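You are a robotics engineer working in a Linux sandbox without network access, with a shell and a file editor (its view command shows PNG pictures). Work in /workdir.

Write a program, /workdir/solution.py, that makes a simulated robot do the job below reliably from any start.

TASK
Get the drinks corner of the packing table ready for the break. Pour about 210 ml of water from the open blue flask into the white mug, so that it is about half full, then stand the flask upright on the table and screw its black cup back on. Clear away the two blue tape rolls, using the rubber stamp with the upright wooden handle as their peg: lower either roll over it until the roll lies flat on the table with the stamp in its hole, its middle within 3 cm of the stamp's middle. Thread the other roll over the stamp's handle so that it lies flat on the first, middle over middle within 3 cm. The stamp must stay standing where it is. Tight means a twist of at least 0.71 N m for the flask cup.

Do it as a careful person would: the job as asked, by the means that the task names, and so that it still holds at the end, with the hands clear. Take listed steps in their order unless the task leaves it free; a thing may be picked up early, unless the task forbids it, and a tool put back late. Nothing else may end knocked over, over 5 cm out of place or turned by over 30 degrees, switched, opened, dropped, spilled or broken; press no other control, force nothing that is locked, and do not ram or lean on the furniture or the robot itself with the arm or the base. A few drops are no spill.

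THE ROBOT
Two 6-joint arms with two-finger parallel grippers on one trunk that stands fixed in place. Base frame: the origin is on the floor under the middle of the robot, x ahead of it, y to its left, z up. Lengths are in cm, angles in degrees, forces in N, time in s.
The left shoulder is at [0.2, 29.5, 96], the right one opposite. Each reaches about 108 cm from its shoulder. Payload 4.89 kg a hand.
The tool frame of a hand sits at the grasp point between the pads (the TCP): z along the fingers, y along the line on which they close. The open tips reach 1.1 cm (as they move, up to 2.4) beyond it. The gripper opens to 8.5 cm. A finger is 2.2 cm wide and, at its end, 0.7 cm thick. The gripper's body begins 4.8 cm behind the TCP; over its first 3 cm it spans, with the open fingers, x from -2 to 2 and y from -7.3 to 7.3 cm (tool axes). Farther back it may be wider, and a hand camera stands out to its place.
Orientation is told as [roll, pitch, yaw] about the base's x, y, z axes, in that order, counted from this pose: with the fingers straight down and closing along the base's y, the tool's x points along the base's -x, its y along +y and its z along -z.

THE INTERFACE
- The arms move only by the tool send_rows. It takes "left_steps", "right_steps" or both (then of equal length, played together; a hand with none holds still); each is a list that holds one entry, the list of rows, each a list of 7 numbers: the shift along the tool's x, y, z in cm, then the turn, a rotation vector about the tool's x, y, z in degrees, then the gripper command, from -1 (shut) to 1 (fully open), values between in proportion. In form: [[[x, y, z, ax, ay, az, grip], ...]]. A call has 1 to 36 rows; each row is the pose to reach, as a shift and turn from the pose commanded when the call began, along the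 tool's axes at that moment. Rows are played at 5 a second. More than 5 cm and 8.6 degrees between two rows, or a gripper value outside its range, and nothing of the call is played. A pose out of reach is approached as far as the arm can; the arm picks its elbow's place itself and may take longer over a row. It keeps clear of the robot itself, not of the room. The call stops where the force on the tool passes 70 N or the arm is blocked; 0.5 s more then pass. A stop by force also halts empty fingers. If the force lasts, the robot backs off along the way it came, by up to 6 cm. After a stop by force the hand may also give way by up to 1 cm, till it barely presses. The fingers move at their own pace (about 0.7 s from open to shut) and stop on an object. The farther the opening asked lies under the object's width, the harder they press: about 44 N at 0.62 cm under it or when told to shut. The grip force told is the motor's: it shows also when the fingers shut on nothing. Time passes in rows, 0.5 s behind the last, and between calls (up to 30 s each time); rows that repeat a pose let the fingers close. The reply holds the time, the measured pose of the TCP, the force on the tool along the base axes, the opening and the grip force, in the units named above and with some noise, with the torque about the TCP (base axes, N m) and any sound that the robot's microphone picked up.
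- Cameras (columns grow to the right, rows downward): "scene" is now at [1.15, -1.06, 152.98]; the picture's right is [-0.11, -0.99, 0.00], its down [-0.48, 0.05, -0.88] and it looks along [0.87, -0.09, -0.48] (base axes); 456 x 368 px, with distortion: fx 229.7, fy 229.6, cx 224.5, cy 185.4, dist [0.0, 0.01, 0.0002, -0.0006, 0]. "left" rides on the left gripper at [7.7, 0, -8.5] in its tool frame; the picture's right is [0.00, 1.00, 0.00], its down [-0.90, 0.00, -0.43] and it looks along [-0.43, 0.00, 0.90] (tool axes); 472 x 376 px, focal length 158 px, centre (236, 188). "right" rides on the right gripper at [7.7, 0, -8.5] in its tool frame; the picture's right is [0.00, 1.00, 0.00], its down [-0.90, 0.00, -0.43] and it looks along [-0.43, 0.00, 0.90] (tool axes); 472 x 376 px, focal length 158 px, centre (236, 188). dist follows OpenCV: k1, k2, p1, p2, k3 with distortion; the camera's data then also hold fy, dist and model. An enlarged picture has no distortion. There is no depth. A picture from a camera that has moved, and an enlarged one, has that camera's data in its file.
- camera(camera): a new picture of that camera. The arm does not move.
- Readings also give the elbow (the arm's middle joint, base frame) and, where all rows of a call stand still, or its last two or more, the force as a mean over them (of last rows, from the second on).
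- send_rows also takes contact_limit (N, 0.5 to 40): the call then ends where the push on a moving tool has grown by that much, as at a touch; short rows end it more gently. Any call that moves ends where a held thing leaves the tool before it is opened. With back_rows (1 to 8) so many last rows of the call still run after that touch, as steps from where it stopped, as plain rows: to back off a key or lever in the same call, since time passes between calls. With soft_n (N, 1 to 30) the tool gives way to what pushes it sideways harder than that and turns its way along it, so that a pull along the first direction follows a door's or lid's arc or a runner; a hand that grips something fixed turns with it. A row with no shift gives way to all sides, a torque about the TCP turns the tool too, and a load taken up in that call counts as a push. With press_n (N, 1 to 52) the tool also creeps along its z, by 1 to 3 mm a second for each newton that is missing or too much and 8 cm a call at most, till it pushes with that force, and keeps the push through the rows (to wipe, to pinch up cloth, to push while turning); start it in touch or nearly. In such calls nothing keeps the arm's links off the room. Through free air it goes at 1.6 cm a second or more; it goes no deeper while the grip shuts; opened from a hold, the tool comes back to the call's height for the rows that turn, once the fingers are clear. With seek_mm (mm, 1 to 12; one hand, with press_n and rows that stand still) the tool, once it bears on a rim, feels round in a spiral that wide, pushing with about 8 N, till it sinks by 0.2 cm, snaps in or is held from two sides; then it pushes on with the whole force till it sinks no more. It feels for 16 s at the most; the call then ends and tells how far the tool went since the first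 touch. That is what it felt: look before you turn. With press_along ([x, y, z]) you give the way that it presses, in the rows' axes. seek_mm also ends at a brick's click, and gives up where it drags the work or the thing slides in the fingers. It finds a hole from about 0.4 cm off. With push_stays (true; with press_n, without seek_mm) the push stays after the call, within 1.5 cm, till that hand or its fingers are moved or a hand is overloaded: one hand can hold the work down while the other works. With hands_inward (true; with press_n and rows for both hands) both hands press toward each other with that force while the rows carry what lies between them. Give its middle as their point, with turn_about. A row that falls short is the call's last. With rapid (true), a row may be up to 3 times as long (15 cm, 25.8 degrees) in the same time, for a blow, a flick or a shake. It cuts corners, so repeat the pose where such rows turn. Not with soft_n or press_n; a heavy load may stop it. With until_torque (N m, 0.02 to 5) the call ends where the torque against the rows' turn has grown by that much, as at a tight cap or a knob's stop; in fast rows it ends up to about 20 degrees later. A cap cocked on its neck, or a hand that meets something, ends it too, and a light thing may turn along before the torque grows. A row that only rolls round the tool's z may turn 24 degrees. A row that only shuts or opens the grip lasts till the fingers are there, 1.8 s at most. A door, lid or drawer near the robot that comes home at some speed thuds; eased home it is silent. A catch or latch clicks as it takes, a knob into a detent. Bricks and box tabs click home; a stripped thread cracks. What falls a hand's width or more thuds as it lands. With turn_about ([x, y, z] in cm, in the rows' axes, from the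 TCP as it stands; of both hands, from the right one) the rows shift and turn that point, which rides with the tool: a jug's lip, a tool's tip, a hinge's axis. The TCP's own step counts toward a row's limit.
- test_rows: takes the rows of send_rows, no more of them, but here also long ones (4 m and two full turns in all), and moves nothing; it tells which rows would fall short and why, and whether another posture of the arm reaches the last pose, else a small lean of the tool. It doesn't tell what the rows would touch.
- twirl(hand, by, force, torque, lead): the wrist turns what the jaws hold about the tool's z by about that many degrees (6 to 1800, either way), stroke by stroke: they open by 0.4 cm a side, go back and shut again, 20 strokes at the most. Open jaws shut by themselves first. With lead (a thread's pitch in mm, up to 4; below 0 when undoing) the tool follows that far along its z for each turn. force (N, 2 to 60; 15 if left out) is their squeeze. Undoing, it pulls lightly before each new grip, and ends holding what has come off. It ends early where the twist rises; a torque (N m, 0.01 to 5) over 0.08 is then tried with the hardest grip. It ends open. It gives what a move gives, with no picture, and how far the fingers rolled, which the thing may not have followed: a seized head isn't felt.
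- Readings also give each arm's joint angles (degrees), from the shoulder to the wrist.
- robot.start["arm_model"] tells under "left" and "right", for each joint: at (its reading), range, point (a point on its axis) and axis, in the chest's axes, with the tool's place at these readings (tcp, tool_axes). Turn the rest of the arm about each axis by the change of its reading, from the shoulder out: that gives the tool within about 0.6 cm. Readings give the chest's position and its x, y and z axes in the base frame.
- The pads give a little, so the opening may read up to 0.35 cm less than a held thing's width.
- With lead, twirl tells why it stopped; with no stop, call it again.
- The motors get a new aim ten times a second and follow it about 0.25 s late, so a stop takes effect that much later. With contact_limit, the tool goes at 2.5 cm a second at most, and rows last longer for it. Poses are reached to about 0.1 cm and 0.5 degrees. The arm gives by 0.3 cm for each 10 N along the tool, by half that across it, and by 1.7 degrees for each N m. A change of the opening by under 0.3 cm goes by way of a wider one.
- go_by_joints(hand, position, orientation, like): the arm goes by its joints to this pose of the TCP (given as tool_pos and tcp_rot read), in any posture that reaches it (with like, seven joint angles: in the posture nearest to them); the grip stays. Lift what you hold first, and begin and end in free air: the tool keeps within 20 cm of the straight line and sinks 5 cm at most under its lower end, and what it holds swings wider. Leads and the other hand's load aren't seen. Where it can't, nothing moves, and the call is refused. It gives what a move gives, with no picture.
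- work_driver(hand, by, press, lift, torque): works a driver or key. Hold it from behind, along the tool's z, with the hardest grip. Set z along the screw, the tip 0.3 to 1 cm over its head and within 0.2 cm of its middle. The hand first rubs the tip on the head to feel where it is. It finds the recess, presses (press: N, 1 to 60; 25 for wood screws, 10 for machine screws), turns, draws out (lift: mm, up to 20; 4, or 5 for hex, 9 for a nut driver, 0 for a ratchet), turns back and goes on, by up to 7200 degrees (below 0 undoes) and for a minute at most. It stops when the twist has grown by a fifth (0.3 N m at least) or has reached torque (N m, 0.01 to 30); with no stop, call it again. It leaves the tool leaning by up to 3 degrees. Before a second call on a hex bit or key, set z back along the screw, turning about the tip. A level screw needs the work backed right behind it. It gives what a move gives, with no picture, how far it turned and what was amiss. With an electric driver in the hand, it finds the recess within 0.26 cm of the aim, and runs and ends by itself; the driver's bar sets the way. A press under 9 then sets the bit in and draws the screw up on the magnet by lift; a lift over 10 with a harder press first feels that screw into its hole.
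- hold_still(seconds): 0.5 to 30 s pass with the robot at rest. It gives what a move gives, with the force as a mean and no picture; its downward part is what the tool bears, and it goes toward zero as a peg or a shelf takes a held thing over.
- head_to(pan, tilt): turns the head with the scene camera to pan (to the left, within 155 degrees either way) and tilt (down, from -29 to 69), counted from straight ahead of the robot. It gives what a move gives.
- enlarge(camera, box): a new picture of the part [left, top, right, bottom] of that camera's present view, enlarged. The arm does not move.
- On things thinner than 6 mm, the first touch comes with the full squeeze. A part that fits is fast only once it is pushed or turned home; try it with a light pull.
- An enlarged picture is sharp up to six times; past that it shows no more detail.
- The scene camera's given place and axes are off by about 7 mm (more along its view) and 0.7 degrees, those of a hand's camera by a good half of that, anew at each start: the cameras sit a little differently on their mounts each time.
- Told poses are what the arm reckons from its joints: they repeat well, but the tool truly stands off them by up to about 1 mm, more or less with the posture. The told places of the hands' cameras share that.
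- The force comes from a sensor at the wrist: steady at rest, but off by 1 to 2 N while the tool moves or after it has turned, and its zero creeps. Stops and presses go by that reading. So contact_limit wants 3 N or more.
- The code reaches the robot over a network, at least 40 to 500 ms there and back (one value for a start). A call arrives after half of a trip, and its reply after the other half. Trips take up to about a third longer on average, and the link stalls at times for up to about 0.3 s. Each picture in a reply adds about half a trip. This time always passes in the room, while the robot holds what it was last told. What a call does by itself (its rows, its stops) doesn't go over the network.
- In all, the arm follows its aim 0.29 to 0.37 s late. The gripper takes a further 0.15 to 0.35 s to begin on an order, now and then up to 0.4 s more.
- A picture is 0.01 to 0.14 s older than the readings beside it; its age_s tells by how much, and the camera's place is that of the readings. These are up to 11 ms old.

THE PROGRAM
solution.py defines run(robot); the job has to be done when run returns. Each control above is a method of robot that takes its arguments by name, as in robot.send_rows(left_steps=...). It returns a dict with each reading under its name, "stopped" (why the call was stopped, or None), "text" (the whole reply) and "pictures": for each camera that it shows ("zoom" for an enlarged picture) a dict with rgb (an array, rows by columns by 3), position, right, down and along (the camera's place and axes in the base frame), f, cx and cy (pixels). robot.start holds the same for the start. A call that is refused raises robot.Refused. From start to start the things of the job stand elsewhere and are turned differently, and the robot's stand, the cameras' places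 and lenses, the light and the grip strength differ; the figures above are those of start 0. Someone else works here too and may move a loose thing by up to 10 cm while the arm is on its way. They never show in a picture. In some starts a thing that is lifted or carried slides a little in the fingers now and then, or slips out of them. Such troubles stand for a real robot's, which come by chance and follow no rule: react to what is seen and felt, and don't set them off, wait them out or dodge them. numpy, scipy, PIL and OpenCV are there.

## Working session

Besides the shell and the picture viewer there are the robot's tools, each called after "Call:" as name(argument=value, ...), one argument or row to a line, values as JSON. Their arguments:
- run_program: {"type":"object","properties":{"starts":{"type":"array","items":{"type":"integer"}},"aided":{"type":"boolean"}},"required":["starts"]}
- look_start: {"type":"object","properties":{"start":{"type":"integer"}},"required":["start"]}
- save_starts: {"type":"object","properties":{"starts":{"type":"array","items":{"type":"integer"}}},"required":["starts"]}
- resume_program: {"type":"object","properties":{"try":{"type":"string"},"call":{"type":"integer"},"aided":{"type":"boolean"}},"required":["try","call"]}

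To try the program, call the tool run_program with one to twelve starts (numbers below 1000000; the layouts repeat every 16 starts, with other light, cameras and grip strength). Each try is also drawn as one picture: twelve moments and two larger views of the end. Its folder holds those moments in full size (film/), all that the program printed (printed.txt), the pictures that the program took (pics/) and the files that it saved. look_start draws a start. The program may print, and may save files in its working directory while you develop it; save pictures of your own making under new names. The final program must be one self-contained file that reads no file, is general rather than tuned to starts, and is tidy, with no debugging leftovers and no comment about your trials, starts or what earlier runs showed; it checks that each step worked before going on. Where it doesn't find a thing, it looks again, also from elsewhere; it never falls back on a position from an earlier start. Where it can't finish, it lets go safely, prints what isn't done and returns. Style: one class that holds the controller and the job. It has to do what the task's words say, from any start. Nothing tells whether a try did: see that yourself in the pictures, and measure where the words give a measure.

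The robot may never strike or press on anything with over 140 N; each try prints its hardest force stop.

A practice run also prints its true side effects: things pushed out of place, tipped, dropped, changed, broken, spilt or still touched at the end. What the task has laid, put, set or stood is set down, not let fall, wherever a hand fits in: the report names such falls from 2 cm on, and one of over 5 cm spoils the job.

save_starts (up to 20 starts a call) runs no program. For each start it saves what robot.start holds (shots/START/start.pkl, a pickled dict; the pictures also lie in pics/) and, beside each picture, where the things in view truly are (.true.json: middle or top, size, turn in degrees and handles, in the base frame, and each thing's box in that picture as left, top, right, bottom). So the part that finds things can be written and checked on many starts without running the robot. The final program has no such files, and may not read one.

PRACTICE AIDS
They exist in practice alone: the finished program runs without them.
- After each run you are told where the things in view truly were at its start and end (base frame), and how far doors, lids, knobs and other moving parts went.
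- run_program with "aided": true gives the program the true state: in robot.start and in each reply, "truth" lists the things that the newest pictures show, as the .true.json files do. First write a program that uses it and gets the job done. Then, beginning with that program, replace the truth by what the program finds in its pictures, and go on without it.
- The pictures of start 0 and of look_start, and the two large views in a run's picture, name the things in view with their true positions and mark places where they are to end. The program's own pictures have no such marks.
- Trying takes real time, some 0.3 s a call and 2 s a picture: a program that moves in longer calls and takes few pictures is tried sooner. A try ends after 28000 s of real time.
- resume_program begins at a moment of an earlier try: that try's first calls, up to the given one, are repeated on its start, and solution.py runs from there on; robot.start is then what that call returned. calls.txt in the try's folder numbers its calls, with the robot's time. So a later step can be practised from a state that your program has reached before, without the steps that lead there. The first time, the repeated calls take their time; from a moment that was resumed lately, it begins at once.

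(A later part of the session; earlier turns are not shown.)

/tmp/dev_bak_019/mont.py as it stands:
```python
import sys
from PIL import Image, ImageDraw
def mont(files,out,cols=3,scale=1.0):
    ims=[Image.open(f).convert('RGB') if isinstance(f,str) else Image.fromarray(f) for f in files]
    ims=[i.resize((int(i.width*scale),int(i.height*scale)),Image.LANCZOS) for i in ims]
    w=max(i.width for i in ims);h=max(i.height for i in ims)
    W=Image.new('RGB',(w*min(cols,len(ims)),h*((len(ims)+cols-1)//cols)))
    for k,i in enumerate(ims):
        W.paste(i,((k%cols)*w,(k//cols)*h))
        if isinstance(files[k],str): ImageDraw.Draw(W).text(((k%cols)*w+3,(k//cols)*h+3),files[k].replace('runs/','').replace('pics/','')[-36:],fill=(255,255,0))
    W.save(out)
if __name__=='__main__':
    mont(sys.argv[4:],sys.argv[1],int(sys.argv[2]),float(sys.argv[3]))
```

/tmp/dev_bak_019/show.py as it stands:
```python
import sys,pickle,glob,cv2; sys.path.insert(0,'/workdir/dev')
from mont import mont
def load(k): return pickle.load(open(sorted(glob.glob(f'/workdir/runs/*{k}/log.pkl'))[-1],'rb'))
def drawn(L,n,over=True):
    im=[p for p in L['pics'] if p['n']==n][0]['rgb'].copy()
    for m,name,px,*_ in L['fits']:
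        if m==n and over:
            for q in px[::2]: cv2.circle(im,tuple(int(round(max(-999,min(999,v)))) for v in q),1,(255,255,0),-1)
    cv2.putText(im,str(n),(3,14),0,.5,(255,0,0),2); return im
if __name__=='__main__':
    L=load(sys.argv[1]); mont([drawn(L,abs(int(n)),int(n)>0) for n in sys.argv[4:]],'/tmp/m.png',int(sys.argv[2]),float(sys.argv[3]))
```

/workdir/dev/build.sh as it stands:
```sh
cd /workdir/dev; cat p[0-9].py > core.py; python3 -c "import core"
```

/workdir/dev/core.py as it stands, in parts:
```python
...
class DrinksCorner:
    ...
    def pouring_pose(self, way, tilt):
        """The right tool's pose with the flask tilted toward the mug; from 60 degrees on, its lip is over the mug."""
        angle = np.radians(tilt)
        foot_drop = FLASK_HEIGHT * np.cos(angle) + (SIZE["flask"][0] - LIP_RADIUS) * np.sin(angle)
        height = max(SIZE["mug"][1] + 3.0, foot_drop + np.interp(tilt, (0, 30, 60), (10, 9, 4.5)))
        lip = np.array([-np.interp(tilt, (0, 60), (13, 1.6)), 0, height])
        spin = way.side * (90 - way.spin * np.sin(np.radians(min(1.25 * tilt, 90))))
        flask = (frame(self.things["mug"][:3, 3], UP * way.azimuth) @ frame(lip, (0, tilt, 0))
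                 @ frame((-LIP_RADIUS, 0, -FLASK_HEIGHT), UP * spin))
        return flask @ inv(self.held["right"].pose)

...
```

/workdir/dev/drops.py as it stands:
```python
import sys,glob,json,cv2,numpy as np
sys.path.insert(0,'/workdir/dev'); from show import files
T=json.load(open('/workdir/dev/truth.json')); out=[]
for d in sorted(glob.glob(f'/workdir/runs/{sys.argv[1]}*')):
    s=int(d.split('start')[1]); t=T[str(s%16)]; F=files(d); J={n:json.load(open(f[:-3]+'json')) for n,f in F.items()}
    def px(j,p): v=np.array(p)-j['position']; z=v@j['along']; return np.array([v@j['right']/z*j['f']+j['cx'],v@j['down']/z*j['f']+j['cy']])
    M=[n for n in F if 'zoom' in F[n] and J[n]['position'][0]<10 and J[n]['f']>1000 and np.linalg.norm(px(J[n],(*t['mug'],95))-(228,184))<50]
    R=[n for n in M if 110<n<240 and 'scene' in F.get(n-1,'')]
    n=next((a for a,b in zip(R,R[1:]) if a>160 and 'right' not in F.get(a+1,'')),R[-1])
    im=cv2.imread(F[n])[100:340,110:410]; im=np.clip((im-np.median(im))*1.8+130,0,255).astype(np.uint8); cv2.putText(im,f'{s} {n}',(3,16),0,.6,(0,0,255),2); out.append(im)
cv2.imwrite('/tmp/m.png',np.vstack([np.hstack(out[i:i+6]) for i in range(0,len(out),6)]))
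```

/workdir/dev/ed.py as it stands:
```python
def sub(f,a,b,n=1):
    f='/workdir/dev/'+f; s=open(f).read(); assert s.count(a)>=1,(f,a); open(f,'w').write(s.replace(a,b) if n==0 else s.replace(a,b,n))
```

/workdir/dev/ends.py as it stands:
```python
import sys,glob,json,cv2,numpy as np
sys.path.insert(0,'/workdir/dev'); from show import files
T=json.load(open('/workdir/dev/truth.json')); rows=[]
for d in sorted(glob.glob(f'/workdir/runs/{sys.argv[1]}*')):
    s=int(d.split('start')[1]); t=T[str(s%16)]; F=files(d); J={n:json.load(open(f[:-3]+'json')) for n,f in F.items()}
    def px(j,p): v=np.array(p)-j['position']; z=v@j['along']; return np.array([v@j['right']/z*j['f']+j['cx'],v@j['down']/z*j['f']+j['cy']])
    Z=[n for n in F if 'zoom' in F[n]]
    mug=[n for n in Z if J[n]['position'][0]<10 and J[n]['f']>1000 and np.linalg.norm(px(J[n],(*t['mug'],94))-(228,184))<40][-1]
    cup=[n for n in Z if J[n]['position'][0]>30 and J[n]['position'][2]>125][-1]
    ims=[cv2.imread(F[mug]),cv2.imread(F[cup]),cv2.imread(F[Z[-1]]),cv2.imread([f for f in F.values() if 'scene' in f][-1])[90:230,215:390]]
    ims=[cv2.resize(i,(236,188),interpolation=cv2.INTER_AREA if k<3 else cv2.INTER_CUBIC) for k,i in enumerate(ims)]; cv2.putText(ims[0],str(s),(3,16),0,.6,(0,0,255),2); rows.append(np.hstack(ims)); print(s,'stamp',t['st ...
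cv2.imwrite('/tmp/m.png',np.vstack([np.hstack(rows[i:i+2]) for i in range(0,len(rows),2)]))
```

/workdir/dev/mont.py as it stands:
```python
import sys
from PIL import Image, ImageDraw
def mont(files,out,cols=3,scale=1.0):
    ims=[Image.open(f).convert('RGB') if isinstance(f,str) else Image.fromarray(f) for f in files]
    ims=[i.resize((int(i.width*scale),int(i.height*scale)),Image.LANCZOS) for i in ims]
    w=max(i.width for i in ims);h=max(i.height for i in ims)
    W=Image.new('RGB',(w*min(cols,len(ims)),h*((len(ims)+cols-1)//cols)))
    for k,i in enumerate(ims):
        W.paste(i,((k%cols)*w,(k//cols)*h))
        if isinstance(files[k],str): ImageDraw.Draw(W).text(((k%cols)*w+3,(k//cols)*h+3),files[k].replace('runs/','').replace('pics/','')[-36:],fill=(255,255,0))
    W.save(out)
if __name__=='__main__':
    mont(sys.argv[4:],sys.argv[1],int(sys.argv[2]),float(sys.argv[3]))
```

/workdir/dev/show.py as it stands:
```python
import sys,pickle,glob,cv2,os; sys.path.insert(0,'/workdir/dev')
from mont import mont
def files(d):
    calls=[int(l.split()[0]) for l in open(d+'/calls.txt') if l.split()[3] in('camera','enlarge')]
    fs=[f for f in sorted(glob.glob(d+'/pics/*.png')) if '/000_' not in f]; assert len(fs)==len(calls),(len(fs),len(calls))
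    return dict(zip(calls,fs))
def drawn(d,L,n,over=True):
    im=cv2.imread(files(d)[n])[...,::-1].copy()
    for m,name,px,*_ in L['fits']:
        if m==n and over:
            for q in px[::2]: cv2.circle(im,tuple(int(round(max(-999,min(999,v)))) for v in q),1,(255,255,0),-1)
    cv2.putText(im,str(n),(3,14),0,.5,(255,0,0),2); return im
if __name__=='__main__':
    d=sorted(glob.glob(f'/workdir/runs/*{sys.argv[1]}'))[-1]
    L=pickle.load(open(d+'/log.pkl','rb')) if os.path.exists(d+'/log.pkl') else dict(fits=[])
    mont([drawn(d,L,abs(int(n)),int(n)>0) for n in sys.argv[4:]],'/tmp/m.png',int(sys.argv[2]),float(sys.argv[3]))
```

View /tmp/m.png

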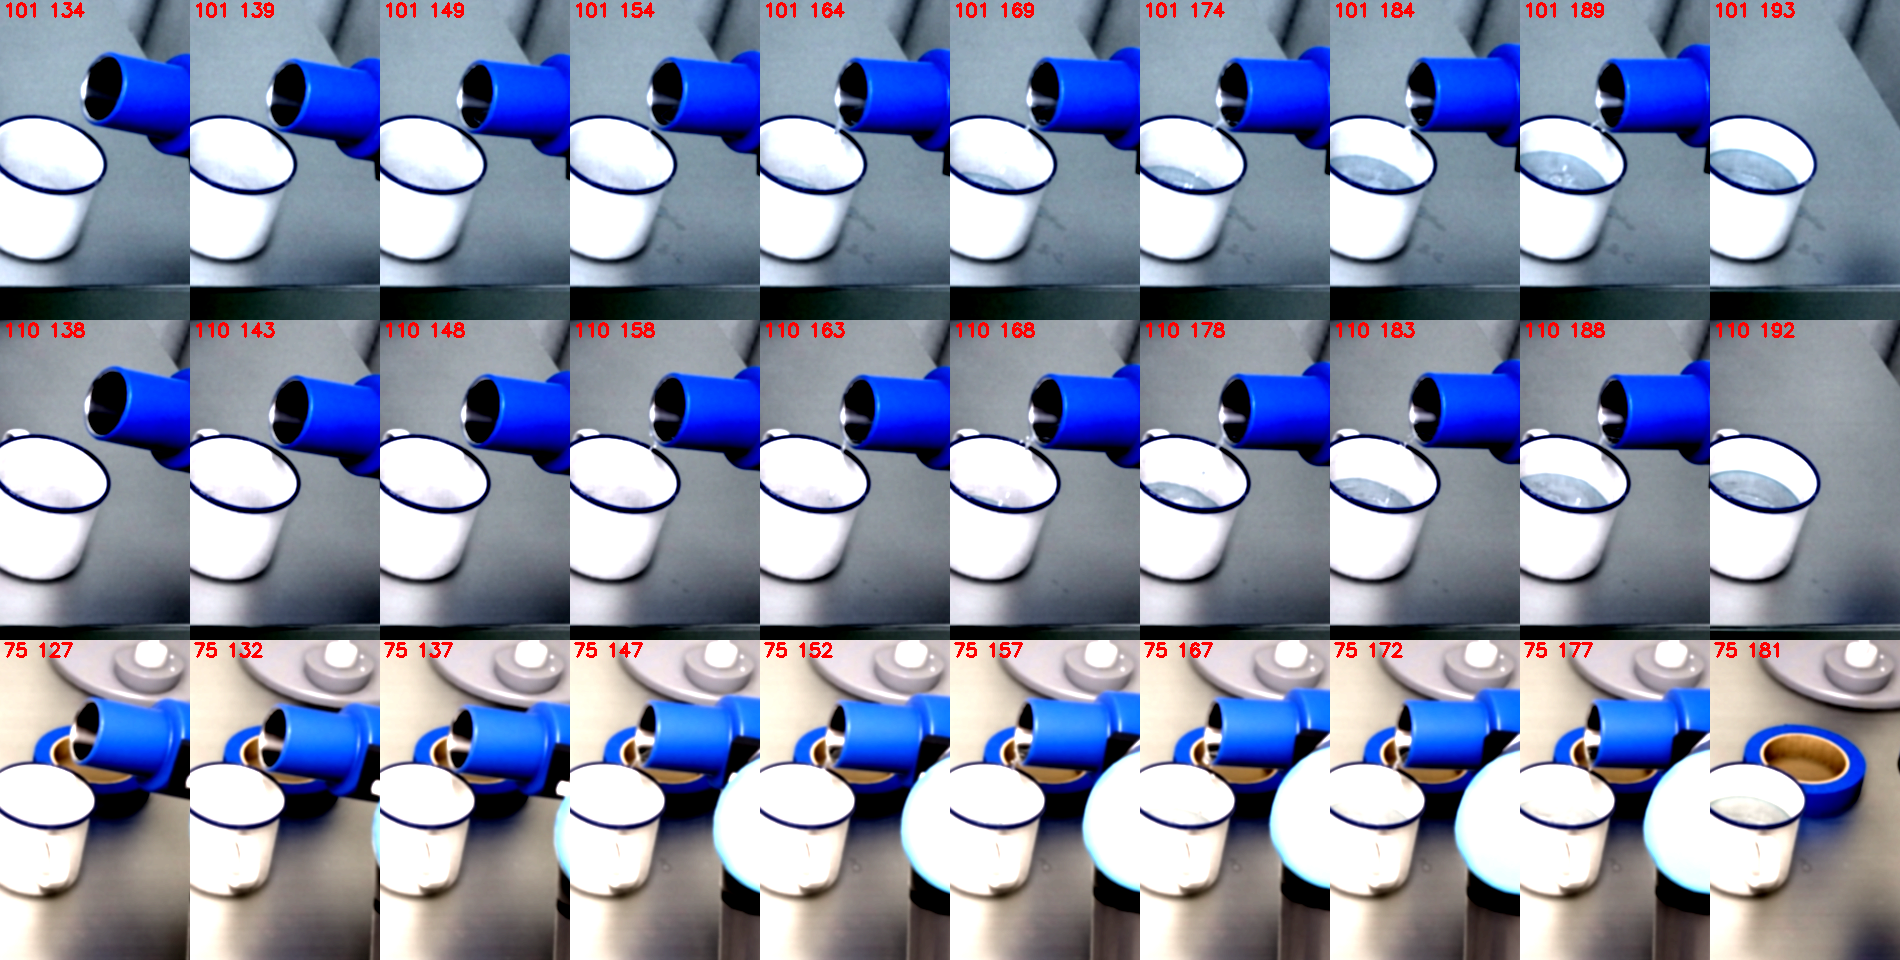

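```bash
cd /workdir; grep -H "screw the cup on:" runs/0*/printed.txt runs/0*/out.txt | grep -v "fell short" | cut -c1-170 | uniq -c | tail -40; echo; grep -H "Not done" runs/0*/printed.txt runs/0*/out.txt | cut -c1-150; echo; grep -H "pour the water:\|stand the flask on the table:" runs/0*/printed.txt runs/0*/out.txt | grep -v "fell short" | cut -c1-170 | uniq -c | tail -20
```

```text
      8 runs/022_start69/printed.txt:While trying to screw the cup on: the arms have too little room.
      1 runs/024_start567890/printed.txt:While trying to screw the cup on: the right arm did not get through (stopped in row 11 (right hand): the held thing left the tool; the co
      1 runs/031_start101/printed.txt:While trying to screw the cup on: the cup has slipped.
      1 runs/031_start133/printed.txt:While trying to screw the cup on: the right arm did not get through (stopped in row 13 (right hand): the held thing left the tool; the comma
      1 runs/031_start77/printed.txt:While trying to screw the cup on: the cup has slipped.
      1 runs/031_start78/printed.txt:While trying to screw the cup on: the right arm did not get through (stopped in row 16 (right hand): the held thing left the tool; the comman
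      1 runs/020_start37/out.txt:While trying to screw the cup on: the right arm did not get through (stopped in row 15 (right hand): the held thing left the tool; the commanded 
      1 runs/020_start44/out.txt:While trying to screw the cup on: the right arm did not get through (stopped in row 9 (right hand): the held thing left the tool; the commanded p
      1 runs/020_start46/out.txt:While trying to screw the cup on: the right arm did not get through (stopped in row 10 (right hand): the held thing left the tool; the commanded 
      1 runs/020_start46/out.txt:While trying to screw the cup on: the right arm did not get through (stopped in row 15 (right hand): the held thing left the tool; the commanded 
      1 runs/021_start50/out.txt:While trying to screw the cup on: the right arm did not get through (stopped in row 12 (right hand): the held thing left the tool; the commanded 
      1 runs/021_start51/out.txt:While trying to screw the cup on: the right arm did not get through (stopped in row 15 (right hand): the held thing left the tool; the commanded 
      1 runs/021_start53/out.txt:While trying to screw the cup on: the right arm did not get through (stopped in row 16 (right hand): the held thing left the tool; the commanded 
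      1 runs/021_start53/out.txt:While trying to screw the cup on: the right arm did not get through (stopped in row 12 (right hand): the held thing left the tool; the commanded 

runs/024_start800005/printed.txt:Not done: stand the flask on the table; screw the cup on; lay the first roll round the stamp; lay the second roll on 

      1 runs/022_start59/printed.txt:While trying to pour the water: the flask has slipped.
      1 runs/024_start345678/printed.txt:While trying to pour the water: the flask has slipped.
      1 runs/024_start456789/printed.txt:While trying to stand the flask on the table: the right arm did not get through (stopped in row 11 (right hand): the arm was blocked (for
      1 runs/031_start77/printed.txt:While trying to pour the water: the hand touched something on its way to the flask.
      1 runs/031_start94/printed.txt:While trying to pour the water: the flask has slipped.
```

```bash
cd /workdir/dev; python3 - <<'E'
from ed import sub
sub('p5.py','SIZE["mug"][1] + 3.0','SIZE["mug"][1] + 2.6')
sub('p5.py','(13, 1.6)','(13, 0.5)')
E
sh build.sh; timeout 400 python3 mc.py 6 none 1; cd ..; cp dev/core.py solution.py && cp dev/core.py dev/v4_solution.py; md5sum solution.py
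```

```text
0 [63, -19] 22 1 [62, -22] 20 2 [65, -28] 13 3 [69, -21] 18 4 [67, -38] 4 5 [76, -25] 62 6 [67, -29] 12 7 [59, -49] -32 8 [65, -24] 16 9 [76, -26] -35 10 [66, -43] -1 11 [60, -6] 34 12 [59, -29] -10 13 [59, -43] -25 14 [76, -24] -33 15 [65, -29] 12 none {} of 16
6d8c11ebcf1bb16422c70673991a7138  solution.py
```

Call:
run_program(
  starts=[200,201,202,203,204,205,206,207,208,209,211,213],
)

```text
start 200: the program ran to its end; ended at 586 s after 785 calls; force stops 0; side effects: none; picture: runs/033_start200/film.png
truly, at the start (base frame, cm): vacuum flask middle [74.2, -14.5, 102.6], turned -66.0 degrees; enamel mug middle [69.1, -40.2, 94.0], turned 136.0 degrees; packing table top top [92.8, 38.0, 90.0], turned -90.0 degrees; masking tape middle [91.0, 18.8, 91.2], turned -176.0 degrees; masking tape middle [89.1, -14.8, 91.2], turned -66.0 degrees
truly, at the end (base frame, cm): vacuum flask middle [75.6, -13.7, 102.6], turned -73.0 degrees; enamel mug middle [69.1, -40.2, 94.0], turned 136.0 degrees; packing table top top [92.8, 38.0, 90.0], turned -90.0 degrees; masking tape middle [91.0, 18.8, 91.2], turned -176.0 degrees; masking tape middle [89.1, -14.8, 91.2], turned -66.0 degrees
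truly, parts that move: sandal strap turns from 0 (shut) to 125 (open) degrees: -0 at the start, -0 to -0 on the way, -0 at the end; sandal strap turns from 0 (shut) to 125 (open) degrees: -0 at the start, -0 to -0 on the way, -0 at the end; desk fan vanes turns from 0 (shut) to 180 (open) degrees: 0 at the start, 0 to 0 on the way, 0 at the end; desk fan speed dial turns from 0 (shut) to 120 (open) degrees: 0 at the start, 0 to 0 on the way, 0 at the end; sandal strap turns from 0 (shut) to 125 (open) degrees: -0 at the start, -0 to -0 on the way, -0 at the end; spray bottle trigger turns from 0 (shut) to 20 (open) degrees: -0 at the start, -0 to -0 on the way, -0 at the end
While trying to pour the water: the mug is not to be seen in its place.
While trying to pour the water: the mug is not to be seen in its place.
While trying to pour the water: the mug is not to be seen in its place.
While trying to pour the water: the mug is not to be seen in its place.
While trying to pour the water: the mug is not to be seen in its place.
While trying to pour the water: the mug is not to be seen in its place.
While trying to pour the water: the mug is not to be seen in its place.
While trying to pour the water: the mug is not to be seen in its place.
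While trying to pour the water: the mug is not to be seen in its place.
While trying to pour the water: the mug is not to be seen in its place.
While trying to pour the water: the mug is not to be seen in its place.
While trying to pour the water: the mug is not to be seen in its place.
Not done: pour the water; stand the flask on the table; screw the cup on; lay the first roll round the stamp; lay the second roll on the first.

start 201: the program ran to its end; ended at 470 s after 393 calls; force stops 0; side effects: none; picture: runs/033_start201/film.png
truly, at the start (base frame, cm): vacuum flask middle [78.9, 7.3, 102.6], turned 82.0 degrees; enamel mug middle [58.1, -37.6, 94.0], turned 77.0 degrees; packing table top top [87.8, 43.0, 90.0], turned -90.0 degrees; masking tape middle [85.2, 28.4, 91.2], turned 144.0 degrees; masking tape middle [90.1, -7.0, 91.2], turned 78.0 degrees; flask cup middle [63.0, 10.0, 93.3], turned 180.0 degrees
truly, at the end (base frame, cm): vacuum flask middle [78.2, -31.5, 102.6], turned 5.0 degrees; enamel mug middle [58.1, -37.6, 94.0], turned 77.0 degrees; packing table top top [87.8, 43.0, 90.0], turned -90.0 degrees; masking tape middle [76.4, 16.4, 91.2], turned 106.0 degrees; masking tape middle [76.4, 16.3, 93.7], turned 64.0 degrees
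truly, parts that move: sandal strap turns from 0 (shut) to 125 (open) degrees: -0 at the start, -0 to -0 on the way, -0 at the end; sandal strap turns from 0 (shut) to 125 (open) degrees: -0 at the start, -0 to -0 on the way, -0 at the end; spray bottle trigger turns from 0 (shut) to 20 (open) degrees: -0 at the start, -0 to -0 on the way, -0 at the end; desk fan vanes turns from 0 (shut) to 180 (open) degrees: 0 at the start, 0 to 0 on the way, 0 at the end; desk fan speed dial turns from 0 (shut) to 120 (open) degrees: 0 at the start, 0 to 0 on the way, 0 at the end; sandal strap turns from 0 (shut) to 125 (open) degrees: -0 at the start, -0 to -0 on the way, -0 at the end
While trying to pour the water: the flask has slipped.
Done: about 221 ml are in the mug, the cup is on the flask with 1.06 N m, and both rolls lie round the stamp.

start 202: the program ran to its end; ended at 535 s after 411 calls; force stops 0; side effects: none; picture: runs/033_start202/film.png
truly, at the start (base frame, cm): vacuum flask middle [73.3, -6.3, 102.6], turned -37.0 degrees; enamel mug middle [72.6, -22.1, 94.0], turned -9.0 degrees; packing table top top [87.8, 38.0, 90.0], turned -90.0 degrees; masking tape middle [93.1, 0.3, 91.2], turned 156.0 degrees; masking tape middle [94.5, -15.7, 91.2], turned 111.0 degrees; flask cup middle [63.0, 5.0, 93.3], turned 180.0 degrees
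truly, at the end (base frame, cm): vacuum flask middle [64.4, -44.7, 102.6], turned -58.0 degrees; enamel mug middle [72.6, -22.1, 94.0], turned -9.0 degrees; packing table top top [87.8, 38.0, 90.0], turned -90.0 degrees; masking tape middle [76.9, 17.3, 91.2], turned 172.0 degrees; masking tape middle [76.9, 17.0, 93.7], turned 166.0 degrees; flask cup middle [64.4, -44.7, 113.2], turned 145.0 degrees
truly, parts that move: sandal strap turns from 0 (shut) to 125 (open) degrees: -0 at the start, -0 to -0 on the way, -0 at the end; sandal strap turns from 0 (shut) to 125 (open) degrees: -0 at the start, -0 to -0 on the way, -0 at the end; sandal strap turns from 0 (shut) to 125 (open) degrees: -0 at the start, -0 to -0 on the way, -0 at the end; desk fan vanes turns from 0 (shut) to 180 (open) degrees: 0 at the start, 0 to 0 on the way, 0 at the end; desk fan speed dial turns from 0 (shut) to 120 (open) degrees: 0 at the start, 0 to 0 on the way, 0 at the end; spray bottle trigger turns from 0 (shut) to 20 (open) degrees: -0 at the start, -0 to -0 on the way, -0 at the end
While trying to screw the cup on: the hand touched something on its way to the flask.
Done: about 198 ml are in the mug, the cup is on the flask with 1.03 N m, and both rolls lie round the stamp.

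start 203: the program ran to its end; ended at 485 s after 360 calls; force stops 0; side effects: none; picture: runs/033_start203/film.png
truly, at the start (base frame, cm): vacuum flask middle [75.9, -5.2, 102.6], turned -52.0 degrees; enamel mug middle [70.2, -21.0, 94.0], turned -177.0 degrees; packing table top top [87.8, 38.0, 90.0], turned -90.0 degrees; masking tape middle [85.1, 13.5, 91.2], turned -180.0 degrees; masking tape middle [84.2, -29.0, 91.2], turned 96.0 degrees; flask cup middle [63.0, 5.0, 93.3], turned 180.0 degrees
truly, at the end (base frame, cm): vacuum flask middle [60.4, -29.8, 102.6], turned -69.0 degrees; enamel mug middle [70.2, -21.0, 94.0], turned -177.0 degrees; packing table top top [87.8, 38.0, 90.0], turned -90.0 degrees; masking tape middle [70.5, 26.5, 91.2], turned 178.0 degrees; masking tape middle [70.6, 26.5, 93.7], turned 57.0 degrees; flask cup middle [60.4, -29.8, 113.2], turned 154.0 degrees
truly, parts that move: sandal strap turns from 0 (shut) to 125 (open) degrees: -0 at the start, -0 to -0 on the way, -0 at the end; sandal strap turns from 0 (shut) to 125 (open) degrees: -0 at the start, -0 to -0 on the way, -0 at the end; sandal strap turns from 0 (shut) to 125 (open) degrees: -0 at the start, -0 to -0 on the way, -0 at the end; desk fan vanes turns from 0 (shut) to 180 (open) degrees: 0 at the start, 0 to 0 on the way, 0 at the end; desk fan speed dial turns from 0 (shut) to 120 (open) degrees: 0 at the start, 0 to 0 on the way, 0 at the end; spray bottle trigger turns from 0 (shut) to 20 (open) degrees: -0 at the start, -0 to -0 on the way, -0 at the end
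Done: about 209 ml are in the mug, the cup is on the flask with 1.09 N m, and both rolls lie round the stamp.

start 204: the program ran to its end; ended at 1258 s after 992 calls; force stops 0; side effects: none; picture: runs/033_start204/film.png
truly, at the start (base frame, cm): vacuum flask middle [65.0, -6.3, 102.6], turned -131.0 degrees; enamel mug middle [79.0, -32.3, 94.0], turned -109.0 degrees; packing table top top [87.8, 43.0, 90.0], turned -90.0 degrees; masking tape middle [89.3, 27.5, 91.2], turned 177.0 degrees; masking tape middle [96.7, -11.1, 91.2], turned -12.0 degrees; flask cup middle [63.0, 10.0, 93.3], turned -180.0 degrees
truly, at the end (base frame, cm): vacuum flask middle [60.6, -24.5, 102.6], turned -152.0 degrees; enamel mug middle [79.0, -32.3, 94.0], turned -109.0 degrees; packing table top top [87.8, 43.0, 90.0], turned -90.0 degrees; masking tape middle [89.3, 27.5, 91.2], turned 177.0 degrees; masking tape middle [96.7, -11.1, 91.2], turned -12.0 degrees
truly, parts that move: sandal strap turns from 0 (shut) to 125 (open) degrees: -0 at the start, -0 to -0 on the way, -0 at the end; sandal strap turns from 0 (shut) to 125 (open) degrees: -0 at the start, -0 to -0 on the way, -0 at the end; desk fan vanes turns from 0 (shut) to 180 (open) degrees: 0 at the start, 0 to 0 on the way, 0 at the end; desk fan speed dial turns from 0 (shut) to 120 (open) degrees: 0 at the start, 0 to 0 on the way, 0 at the end; sandal strap turns from 0 (shut) to 125 (open) degrees: -0 at the start, -0 to -0 on the way, -0 at the end
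While trying to screw the cup on: the right arm did not get through (stopped in row 10 (right hand): the held thing left the tool; the commanded pose is now the measured one).
While trying to screw the cup on: the cup is nowhere to be seen standing on the table.
While trying to screw the cup on: the cup is nowhere to be seen standing on the table.
While trying to screw the cup on: the cup is nowhere to be seen standing on the table.
While trying to screw the cup on: the cup is nowhere to be seen standing on the table.
While trying to screw the cup on: the cup is nowhere to be seen standing on the table.
While trying to screw the cup on: the cup is nowhere to be seen standing on the table.
While trying to screw the cup on: the cup is nowhere to be seen standing on the table.
While trying to screw the cup on: the cup is nowhere to be seen standing on the table.
While trying to screw the cup on: the cup is nowhere to be seen standing on the table.
While trying to screw the cup on: the cup is nowhere to be seen standing on the table.
While trying to screw the cup on: the cup is nowhere to be seen standing on the table.
Not done: screw the cup on; lay the first roll round the stamp; lay the second roll on the first.

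start 205: the program ran to its end; ended at 437 s after 357 calls; force stops 0; side effects: none; picture: runs/033_start205/film.png
truly, at the start (base frame, cm): vacuum flask middle [58.5, 21.1, 102.6], turned -58.0 degrees; enamel mug middle [66.2, -26.0, 94.0], turned 173.0 degrees; packing table top top [87.8, 43.0, 90.0], turned -90.0 degrees; masking tape middle [82.1, 11.0, 91.2], turned 53.0 degrees; masking tape middle [90.1, -10.8, 91.2], turned 21.0 degrees; flask cup middle [63.0, 10.0, 93.3], turned 180.0 degrees; sandal strap middle [71.0, 45.8, 96.0], turned to -0.0 degrees (shut 0.0, open 125.0); sandal middle [69.1, 46.1, 93.8], turned -92.0 degrees
truly, at the end (base frame, cm): vacuum flask middle [64.2, -42.2, 102.6], turned -116.0 degrees; enamel mug middle [66.2, -26.0, 94.0], turned 173.0 degrees; packing table top top [87.8, 43.0, 90.0], turned -90.0 degrees; masking tape middle [87.5, 22.2, 91.2], turned 79.0 degrees; masking tape middle [87.5, 22.2, 93.7], turned 56.0 degrees; flask cup middle [64.2, -42.2, 113.2], turned 141.0 degrees
truly, parts that move: sandal strap turns from 0 (shut) to 125 (open) degrees: -0 at the start, -0 to -0 on the way, -0 at the end; sandal strap turns from 0 (shut) to 125 (open) degrees: -0 at the start, -0 to -0 on the way, -0 at the end; sandal strap turns from 0 (shut) to 125 (open) degrees: -0 at the start, -0 to -0 on the way, -0 at the end; desk fan vanes turns from 0 (shut) to 180 (open) degrees: 0 at the start, 0 to 0 on the way, 0 at the end; desk fan speed dial turns from 0 (shut) to 120 (open) degrees: 0 at the start, 0 to 0 on the way, 0 at the end
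Done: about 218 ml are in the mug, the cup is on the flask with 1.04 N m, and both rolls lie round the stamp.

start 206: the program ran to its end; ended at 437 s after 393 calls; force stops 0; side effects: none; picture: runs/033_start206/film.png
truly, at the start (base frame, cm): vacuum flask middle [67.7, -2.4, 102.6], turned 28.0 degrees; enamel mug middle [63.4, -29.8, 94.0], turned 4.0 degrees; packing table top top [87.8, 43.0, 90.0], turned -90.0 degrees; masking tape middle [84.5, 11.4, 91.2], turned -8.0 degrees; masking tape middle [82.6, -7.2, 91.2], turned -28.0 degrees; flask cup middle [63.0, 10.0, 93.3], turned 180.0 degrees
truly, at the end (base frame, cm): vacuum flask middle [77.8, -31.3, 102.6], turned 46.0 degrees; enamel mug middle [63.4, -29.8, 94.0], turned 4.0 degrees; packing table top top [87.8, 43.0, 90.0], turned -90.0 degrees; masking tape middle [81.6, 32.8, 91.2], turned 41.0 degrees; masking tape middle [81.6, 32.8, 93.7], turned 14.0 degrees
truly, parts that move: sandal strap turns from 0 (shut) to 125 (open) degrees: -0 at the start, -0 to -0 on the way, -0 at the end; sandal strap turns from 0 (shut) to 125 (open) degrees: -0 at the start, -0 to -0 on the way, -0 at the end; spray bottle trigger turns from 0 (shut) to 20 (open) degrees: -0 at the start, -0 to -0 on the way, -0 at the end; desk fan vanes turns from 0 (shut) to 180 (open) degrees: 0 at the start, 0 to 0 on the way, 0 at the end; desk fan speed dial turns from 0 (shut) to 120 (open) degrees: 0 at the start, 0 to 0 on the way, 0 at the end; sandal strap turns from 0 (shut) to 125 (open) degrees: -0 at the start, -0 to -0 on the way, -0 at the end
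While trying to screw the cup on: the right arm did not get through (stopped in row 11 (right hand): the held thing left the tool; the commanded pose is now the measured one).
Done: about 211 ml are in the mug, the cup is on the flask with 1.02 N m, and both rolls lie round the stamp.

start 207: the program ran to its end; ended at 485 s after 364 calls; force stops 0; side effects: none; picture: runs/033_start207/film.png
truly, at the start (base frame, cm): vacuum flask middle [67.3, -7.9, 102.6], turned -61.0 degrees; enamel mug middle [84.0, -25.1, 94.0], turned 173.0 degrees; masking tape middle [86.2, 27.0, 91.2], turned 82.0 degrees; masking tape middle [87.0, -6.5, 91.2], turned 173.0 degrees; flask cup middle [63.0, 10.0, 93.3], turned 180.0 degrees
truly, at the end (base frame, cm): vacuum flask middle [64.1, -31.4, 102.6], turned -80.0 degrees; enamel mug middle [84.0, -25.1, 94.0], turned 173.0 degrees; packing table top top [87.8, 43.0, 90.0], turned -90.0 degrees; masking tape middle [64.7, 25.8, 91.2], turned 27.0 degrees; masking tape middle [64.8, 25.4, 93.7], turned -154.0 degrees; flask cup middle [64.1, -31.4, 113.2], turned 158.0 degrees
truly, parts that move: sandal strap turns from 0 (shut) to 125 (open) degrees: -0 at the start, -0 to -0 on the way, -0 at the end; sandal strap turns from 0 (shut) to 125 (open) degrees: -0 at the start, -0 to -0 on the way, -0 at the end; desk fan vanes turns from 0 (shut) to 180 (open) degrees: 0 at the start, 0 to 0 on the way, 0 at the end; desk fan speed dial turns from 0 (shut) to 120 (open) degrees: 0 at the start, 0 to 0 on the way, 0 at the end; sandal strap turns from 0 (shut) to 125 (open) degrees: -0 at the start, -0 to -0 on the way, -0 at the end; spray bottle trigger turns from 0 (shut) to 20 (open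) degrees: -0 at the start, -0 to -0 on the way, -0 at the end
Done: about 214 ml are in the mug, the cup is on the flask with 1.02 N m, and both rolls lie round the stamp.

start 208: the program ran to its end; ended at 545 s after 382 calls; force stops 0; side effects: none; picture: runs/033_start208/film.png
truly, at the start (base frame, cm): vacuum flask middle [65.2, 5.0, 102.6], turned -88.0 degrees; enamel mug middle [83.1, -28.6, 94.0], turned -52.0 degrees; packing table top top [87.8, 48.0, 90.0], turned -90.0 degrees; masking tape middle [77.8, 31.8, 91.2], turned -110.0 degrees; masking tape middle [91.2, -5.9, 91.2], turned -98.0 degrees; flask cup middle [63.0, 15.0, 93.3], turned 180.0 degrees; rubber stamp middle [66.2, 29.3, 93.9], turned 180.0 degrees
truly, at the end (base frame, cm): vacuum flask middle [64.2, -16.0, 102.6], turned -106.0 degrees; enamel mug middle [83.1, -28.6, 94.0], turned -52.0 degrees; packing table top top [87.8, 48.0, 90.0], turned -90.0 degrees; masking tape middle [66.0, 29.0, 91.2], turned -172.0 degrees; masking tape middle [66.1, 29.0, 93.7], turned -67.0 degrees
truly, parts that move: sandal strap turns from 0 (shut) to 125 (open) degrees: -0 at the start, -0 to -0 on the way, -0 at the end; sandal strap turns from 0 (shut) to 125 (open) degrees: -0 at the start, -0 to -0 on the way, -0 at the end; spray bottle trigger turns from 0 (shut) to 20 (open) degrees: -0 at the start, -0 to -0 on the way, -0 at the end; desk fan vanes turns from 0 (shut) to 180 (open) degrees: 0 at the start, 0 to 0 on the way, 0 at the end; desk fan speed dial turns from 0 (shut) to 120 (open) degrees: 0 at the start, 0 to 0 on the way, 0 at the end; sandal strap turns from 0 (shut) to 125 (open) degrees: -0 at the start, -0 to -0 on the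 way, -0 at the end
While trying to lay the first roll round the stamp: the roll has slipped.
Done: about 222 ml are in the mug, the cup is on the flask with 1.02 N m, and both rolls lie round the stamp.

start 209: the program ran to its end; ended at 448 s after 379 calls; force stops 0; side effects: none; picture: runs/033_start209/film.png
truly, at the start (base frame, cm): vacuum flask middle [61.0, -14.9, 102.6], turned 174.0 degrees; enamel mug middle [79.3, -30.3, 94.0], turned 74.0 degrees; packing table top top [87.8, 43.0, 90.0], turned -90.0 degrees; masking tape middle [87.8, 16.3, 91.2], turned -119.0 degrees; masking tape middle [89.3, -7.4, 91.2], turned -173.0 degrees; flask cup middle [63.0, 10.0, 93.3], turned 180.0 degrees
truly, at the end (base frame, cm): vacuum flask middle [60.6, -20.9, 102.6], turned 168.0 degrees; enamel mug middle [79.3, -30.3, 94.0], turned 74.0 degrees; packing table top top [87.8, 43.0, 90.0], turned -90.0 degrees; masking tape middle [70.8, 8.6, 91.2], turned -124.0 degrees; masking tape middle [71.0, 8.2, 93.7], turned -86.0 degrees; flask cup middle [60.6, -20.9, 113.2], turned -132.0 degrees
truly, parts that move: sandal strap turns from 0 (shut) to 125 (open) degrees: -0 at the start, -0 to -0 on the way, -0 at the end; sandal strap turns from 0 (shut) to 125 (open) degrees: -0 at the start, -0 to -0 on the way, -0 at the end; spray bottle trigger turns from 0 (shut) to 20 (open) degrees: -0 at the start, -0 to -0 on the way, -0 at the end; desk fan vanes turns from 0 (shut) to 180 (open) degrees: 0 at the start, 0 to 0 on the way, 0 at the end; desk fan speed dial turns from 0 (shut) to 120 (open) degrees: 0 at the start, 0 to 0 on the way, 0 at the end; sandal strap turns from 0 (shut) to 125 (open) degrees: -0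 at the start, -0 to -0 on the way, -0 at the end
Done: about 208 ml are in the mug, the cup is on the flask with 1.06 N m, and both rolls lie round the stamp.

start 211: the program ran to its end; ended at 809 s after 561 calls; force stops 0; side effects: none; picture: runs/033_start211/film.png
truly, at the start (base frame, cm): vacuum flask middle [57.8, -9.0, 102.6], turned 8.0 degrees; enamel mug middle [64.3, -42.6, 94.0], turned -82.0 degrees; packing table top top [87.8, 38.0, 90.0], turned -90.0 degrees; masking tape middle [89.1, 24.3, 91.2], turned -4.0 degrees; masking tape middle [85.9, -15.6, 91.2], turned 70.0 degrees; flask cup middle [63.0, 5.0, 93.3], turned 180.0 degrees
truly, at the end (base frame, cm): vacuum flask middle [71.5, -23.6, 102.6], turned -25.0 degrees; enamel mug middle [64.3, -42.6, 94.0], turned -82.0 degrees; packing table top top [87.8, 38.0, 90.0], turned -90.0 degrees; masking tape middle [76.4, 16.9, 91.2], turned -49.0 degrees; masking tape middle [76.4, 17.4, 93.7], turned 83.0 degrees
truly, parts that move: sandal strap turns from 0 (shut) to 125 (open) degrees: -0 at the start, -0 to -0 on the way, -0 at the end; sandal strap turns from 0 (shut) to 125 (open) degrees: -0 at the start, -0 to -0 on the way, -0 at the end; sandal strap turns from 0 (shut) to 125 (open) degrees: -0 at the start, -0 to -0 on the way, -0 at the end; desk fan vanes turns from 0 (shut) to 180 (open) degrees: 0 at the start, 0 to 0 on the way, 0 at the end; desk fan speed dial turns from 0 (shut) to 120 (open) degrees: 0 at the start, 0 to 0 on the way, 0 at the end; spray bottle trigger turns from 0 (shut) to 20 (open) degrees: -0 at the start, -0 to -0 on the way, -0 at the end
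While trying to pour the water: the mug is not to be seen in its place.
While trying to pour the water: the mug is not to be seen in its place.
While trying to pour the water: the mug is not to be seen in its place.
Done: about 215 ml are in the mug, the cup is on the flask with 1.01 N m, and both rolls lie round the stamp.

start 213: the program ran to its end; ended at 466 s after 390 calls; force stops 0; side effects: none; picture: runs/033_start213/film.png
truly, at the start (base frame, cm): vacuum flask middle [67.9, 0.3, 102.6], turned -177.0 degrees; enamel mug middle [59.7, -27.1, 94.0], turned 102.0 degrees; packing table top top [87.8, 48.0, 90.0], turned -90.0 degrees; masking tape middle [84.5, 15.7, 91.2], turned 14.0 degrees; masking tape middle [83.5, -0.3, 91.2], turned 176.0 degrees
truly, at the end (base frame, cm): vacuum flask middle [78.1, -33.3, 102.6], turned -151.0 degrees; enamel mug middle [59.7, -27.1, 94.0], turned 102.0 degrees; packing table top top [87.8, 48.0, 90.0], turned -90.0 degrees; masking tape middle [60.5, 35.9, 91.2], turned 97.0 degrees; masking tape middle [60.8, 35.9, 93.7], turned -156.0 degrees
truly, parts that move: sandal strap turns from 0 (shut) to 125 (open) degrees: -0 at the start, -0 to -0 on the way, -0 at the end; sandal strap turns from 0 (shut) to 125 (open) degrees: -0 at the start, -0 to -0 on the way, -0 at the end; spray bottle trigger turns from 0 (shut) to 20 (open) degrees: -0 at the start, -0 to -0 on the way, -0 at the end; desk fan vanes turns from 0 (shut) to 180 (open) degrees: 0 at the start, 0 to 0 on the way, 0 at the end; desk fan speed dial turns from 0 (shut) to 120 (open) degrees: 0 at the start, 0 to 0 on the way, 0 at the end; sandal strap turns from 0 (shut) to 125 (open) degrees: -0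 at the start, -0 to -0 on the way, -0 at the end
While trying to lay the first roll round the stamp: the left arm did not get through (stopped in row 18 (left hand): the held thing left the tool; the commanded pose is now the measured one).
Done: about 212 ml are in the mug, the cup is on the flask with 1.15 N m, and both rolls lie round the stamp.
```

```bash
cd /workdir; python3 dev/drops.py 033; cp /tmp/m.png /tmp/d.png; python3 dev/ends.py 033 | tr '\n' ';'
```

```text
200 stamp [88.7, 0.4];201 stamp [76.6, 16.2];202 stamp [76.9, 17.2];203 stamp [70.7, 26.8];204 stamp [78.9, 31.4];205 stamp [87.7, 22.5];206 stamp [81.7, 33.1];207 stamp [64.8, 25.7];208 stamp [66.2, 29.3];209 stamp [71.0, 8.4];211 stamp [76.6, 17.2];213 stamp [60.8, 36.1];
```

View /tmp/d.png

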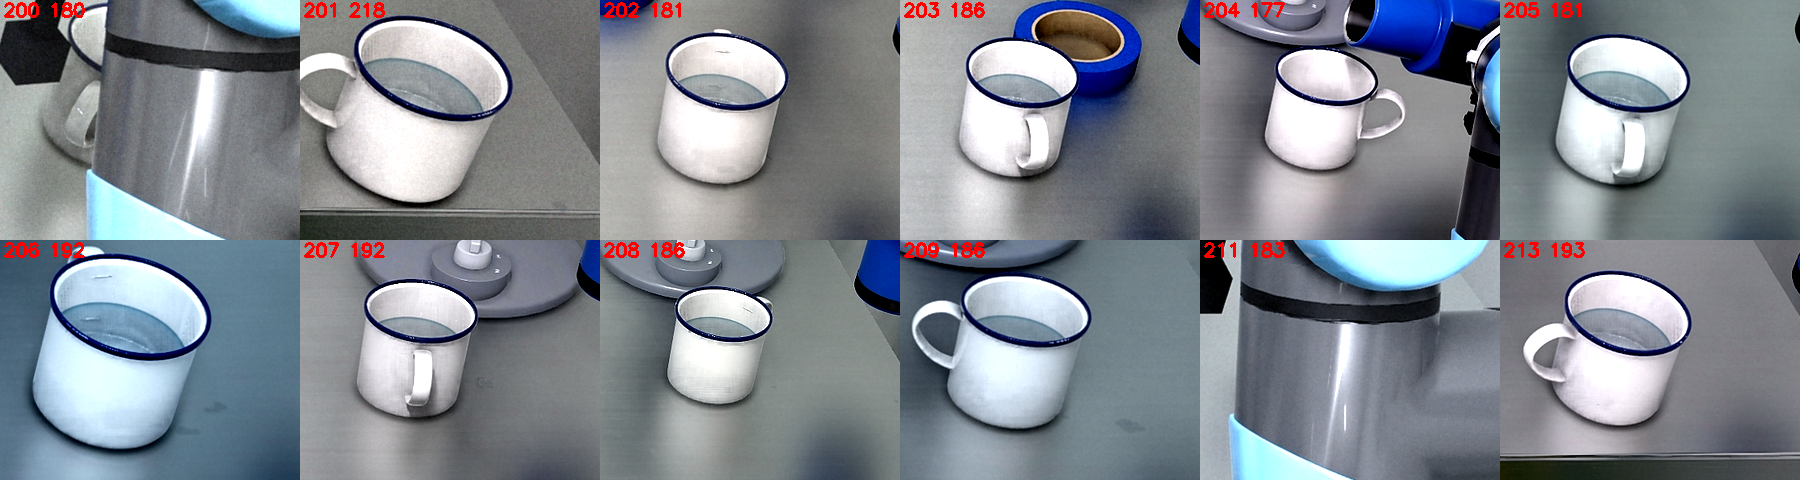

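```bash
cd /workdir; sed -n 222,275p runs/033_start204/calls.txt | awk '{printf "%s %s %s; ",$1,$2,$4}'
```

```text
222 296.4 enlarge; 223 298.0 hold_still; 224 298.5 camera; 225 299.1 enlarge; 226 299.8 enlarge; 227 300.5 enlarge; 228 301.1 enlarge; 229 301.8 enlarge; 230 302.5 enlarge; 231 304.9 enlarge; 232 305.6 enlarge; 233 306.3 enlarge; 234 306.9 enlarge; 235 313.0 send_rows; 236 313.4 camera; 237 314.1 enlarge; 238 317.5 send_rows; 239 317.9 camera; 240 318.6 enlarge; 241 321.6 send_rows; 242 323.8 send_rows; 243 326.3 send_rows; 244 326.7 camera; 245 327.4 enlarge; 246 331.7 send_rows; 247 333.2 hold_still; 248 335.7 send_rows; 249 338.8 send_rows; 250 343.1 send_rows; 251 343.5 camera; 252 344.2 enlarge; 253 344.9 camera; 254 345.6 enlarge; 255 346.2 enlarge; 256 346.9 enlarge; 257 347.6 enlarge; 258 348.2 enlarge; 259 349.3 enlarge; 260 350.0 enlarge; 261 352.3 enlarge; 262 353.0 enlarge; 263 353.7 enlarge; 264 354.4 enlarge; 265 358.8 send_rows; 266 360.3 hold_still; 267 360.7 camera; 268 361.4 enlarge; 269 362.1 enlarge; 270 362.7 enlarge; 271 364.6 enlarge; 272 365.3 enlarge; 273 366.0 enlarge; 274 369.3 send_rows; 275 370.8 hold_still; 
```

View /workdir/runs/033_start204/film.png

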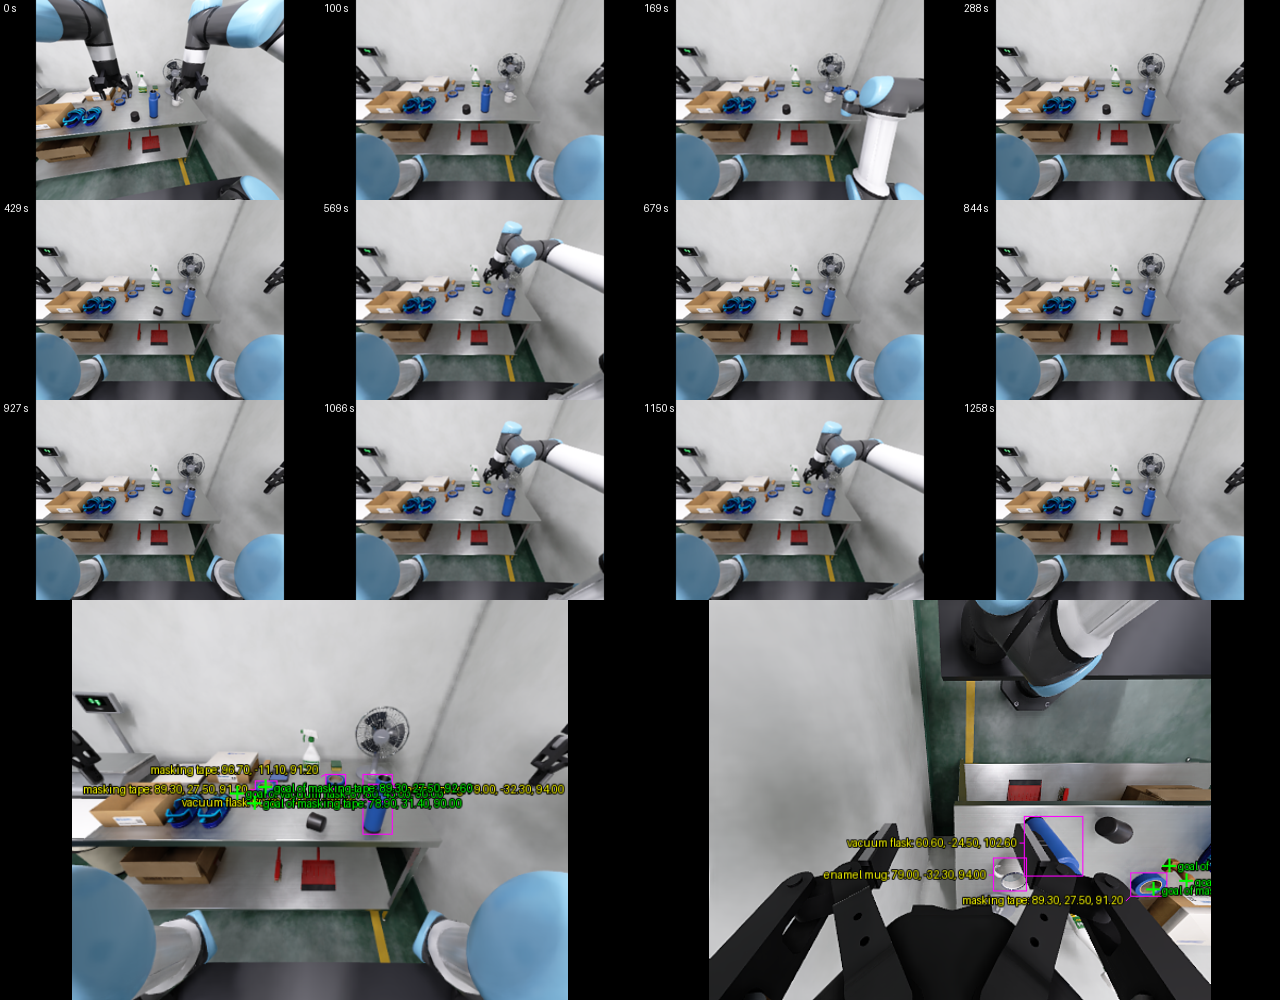

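```bash
cd /workdir; python3 dev/show.py 033_start204 4 0.9 252 257 258 259 268 269 270 271; sed -n 222,250p runs/033_start202/calls.txt | awk '{printf "%s %s %s; ",$1,$2,$4}'
```

```text
222 224.0 camera; 223 224.3 enlarge; 224 231.4 send_rows; 225 237.4 send_rows; 226 237.5 camera; 227 237.8 enlarge; 228 239.8 send_rows; 229 240.0 camera; 230 240.3 enlarge; 231 242.3 send_rows; 232 242.5 camera; 233 242.7 enlarge; 234 244.8 send_rows; 235 244.9 camera; 236 245.2 enlarge; 237 247.2 send_rows; 238 247.4 camera; 239 247.6 enlarge; 240 249.1 send_rows; 241 250.2 hold_still; 242 251.6 send_rows; 243 254.3 send_rows; 244 260.1 send_rows; 245 260.2 camera; 246 260.5 enlarge; 247 260.8 enlarge; 248 261.1 enlarge; 249 261.4 enlarge; 250 261.6 enlarge; 
```

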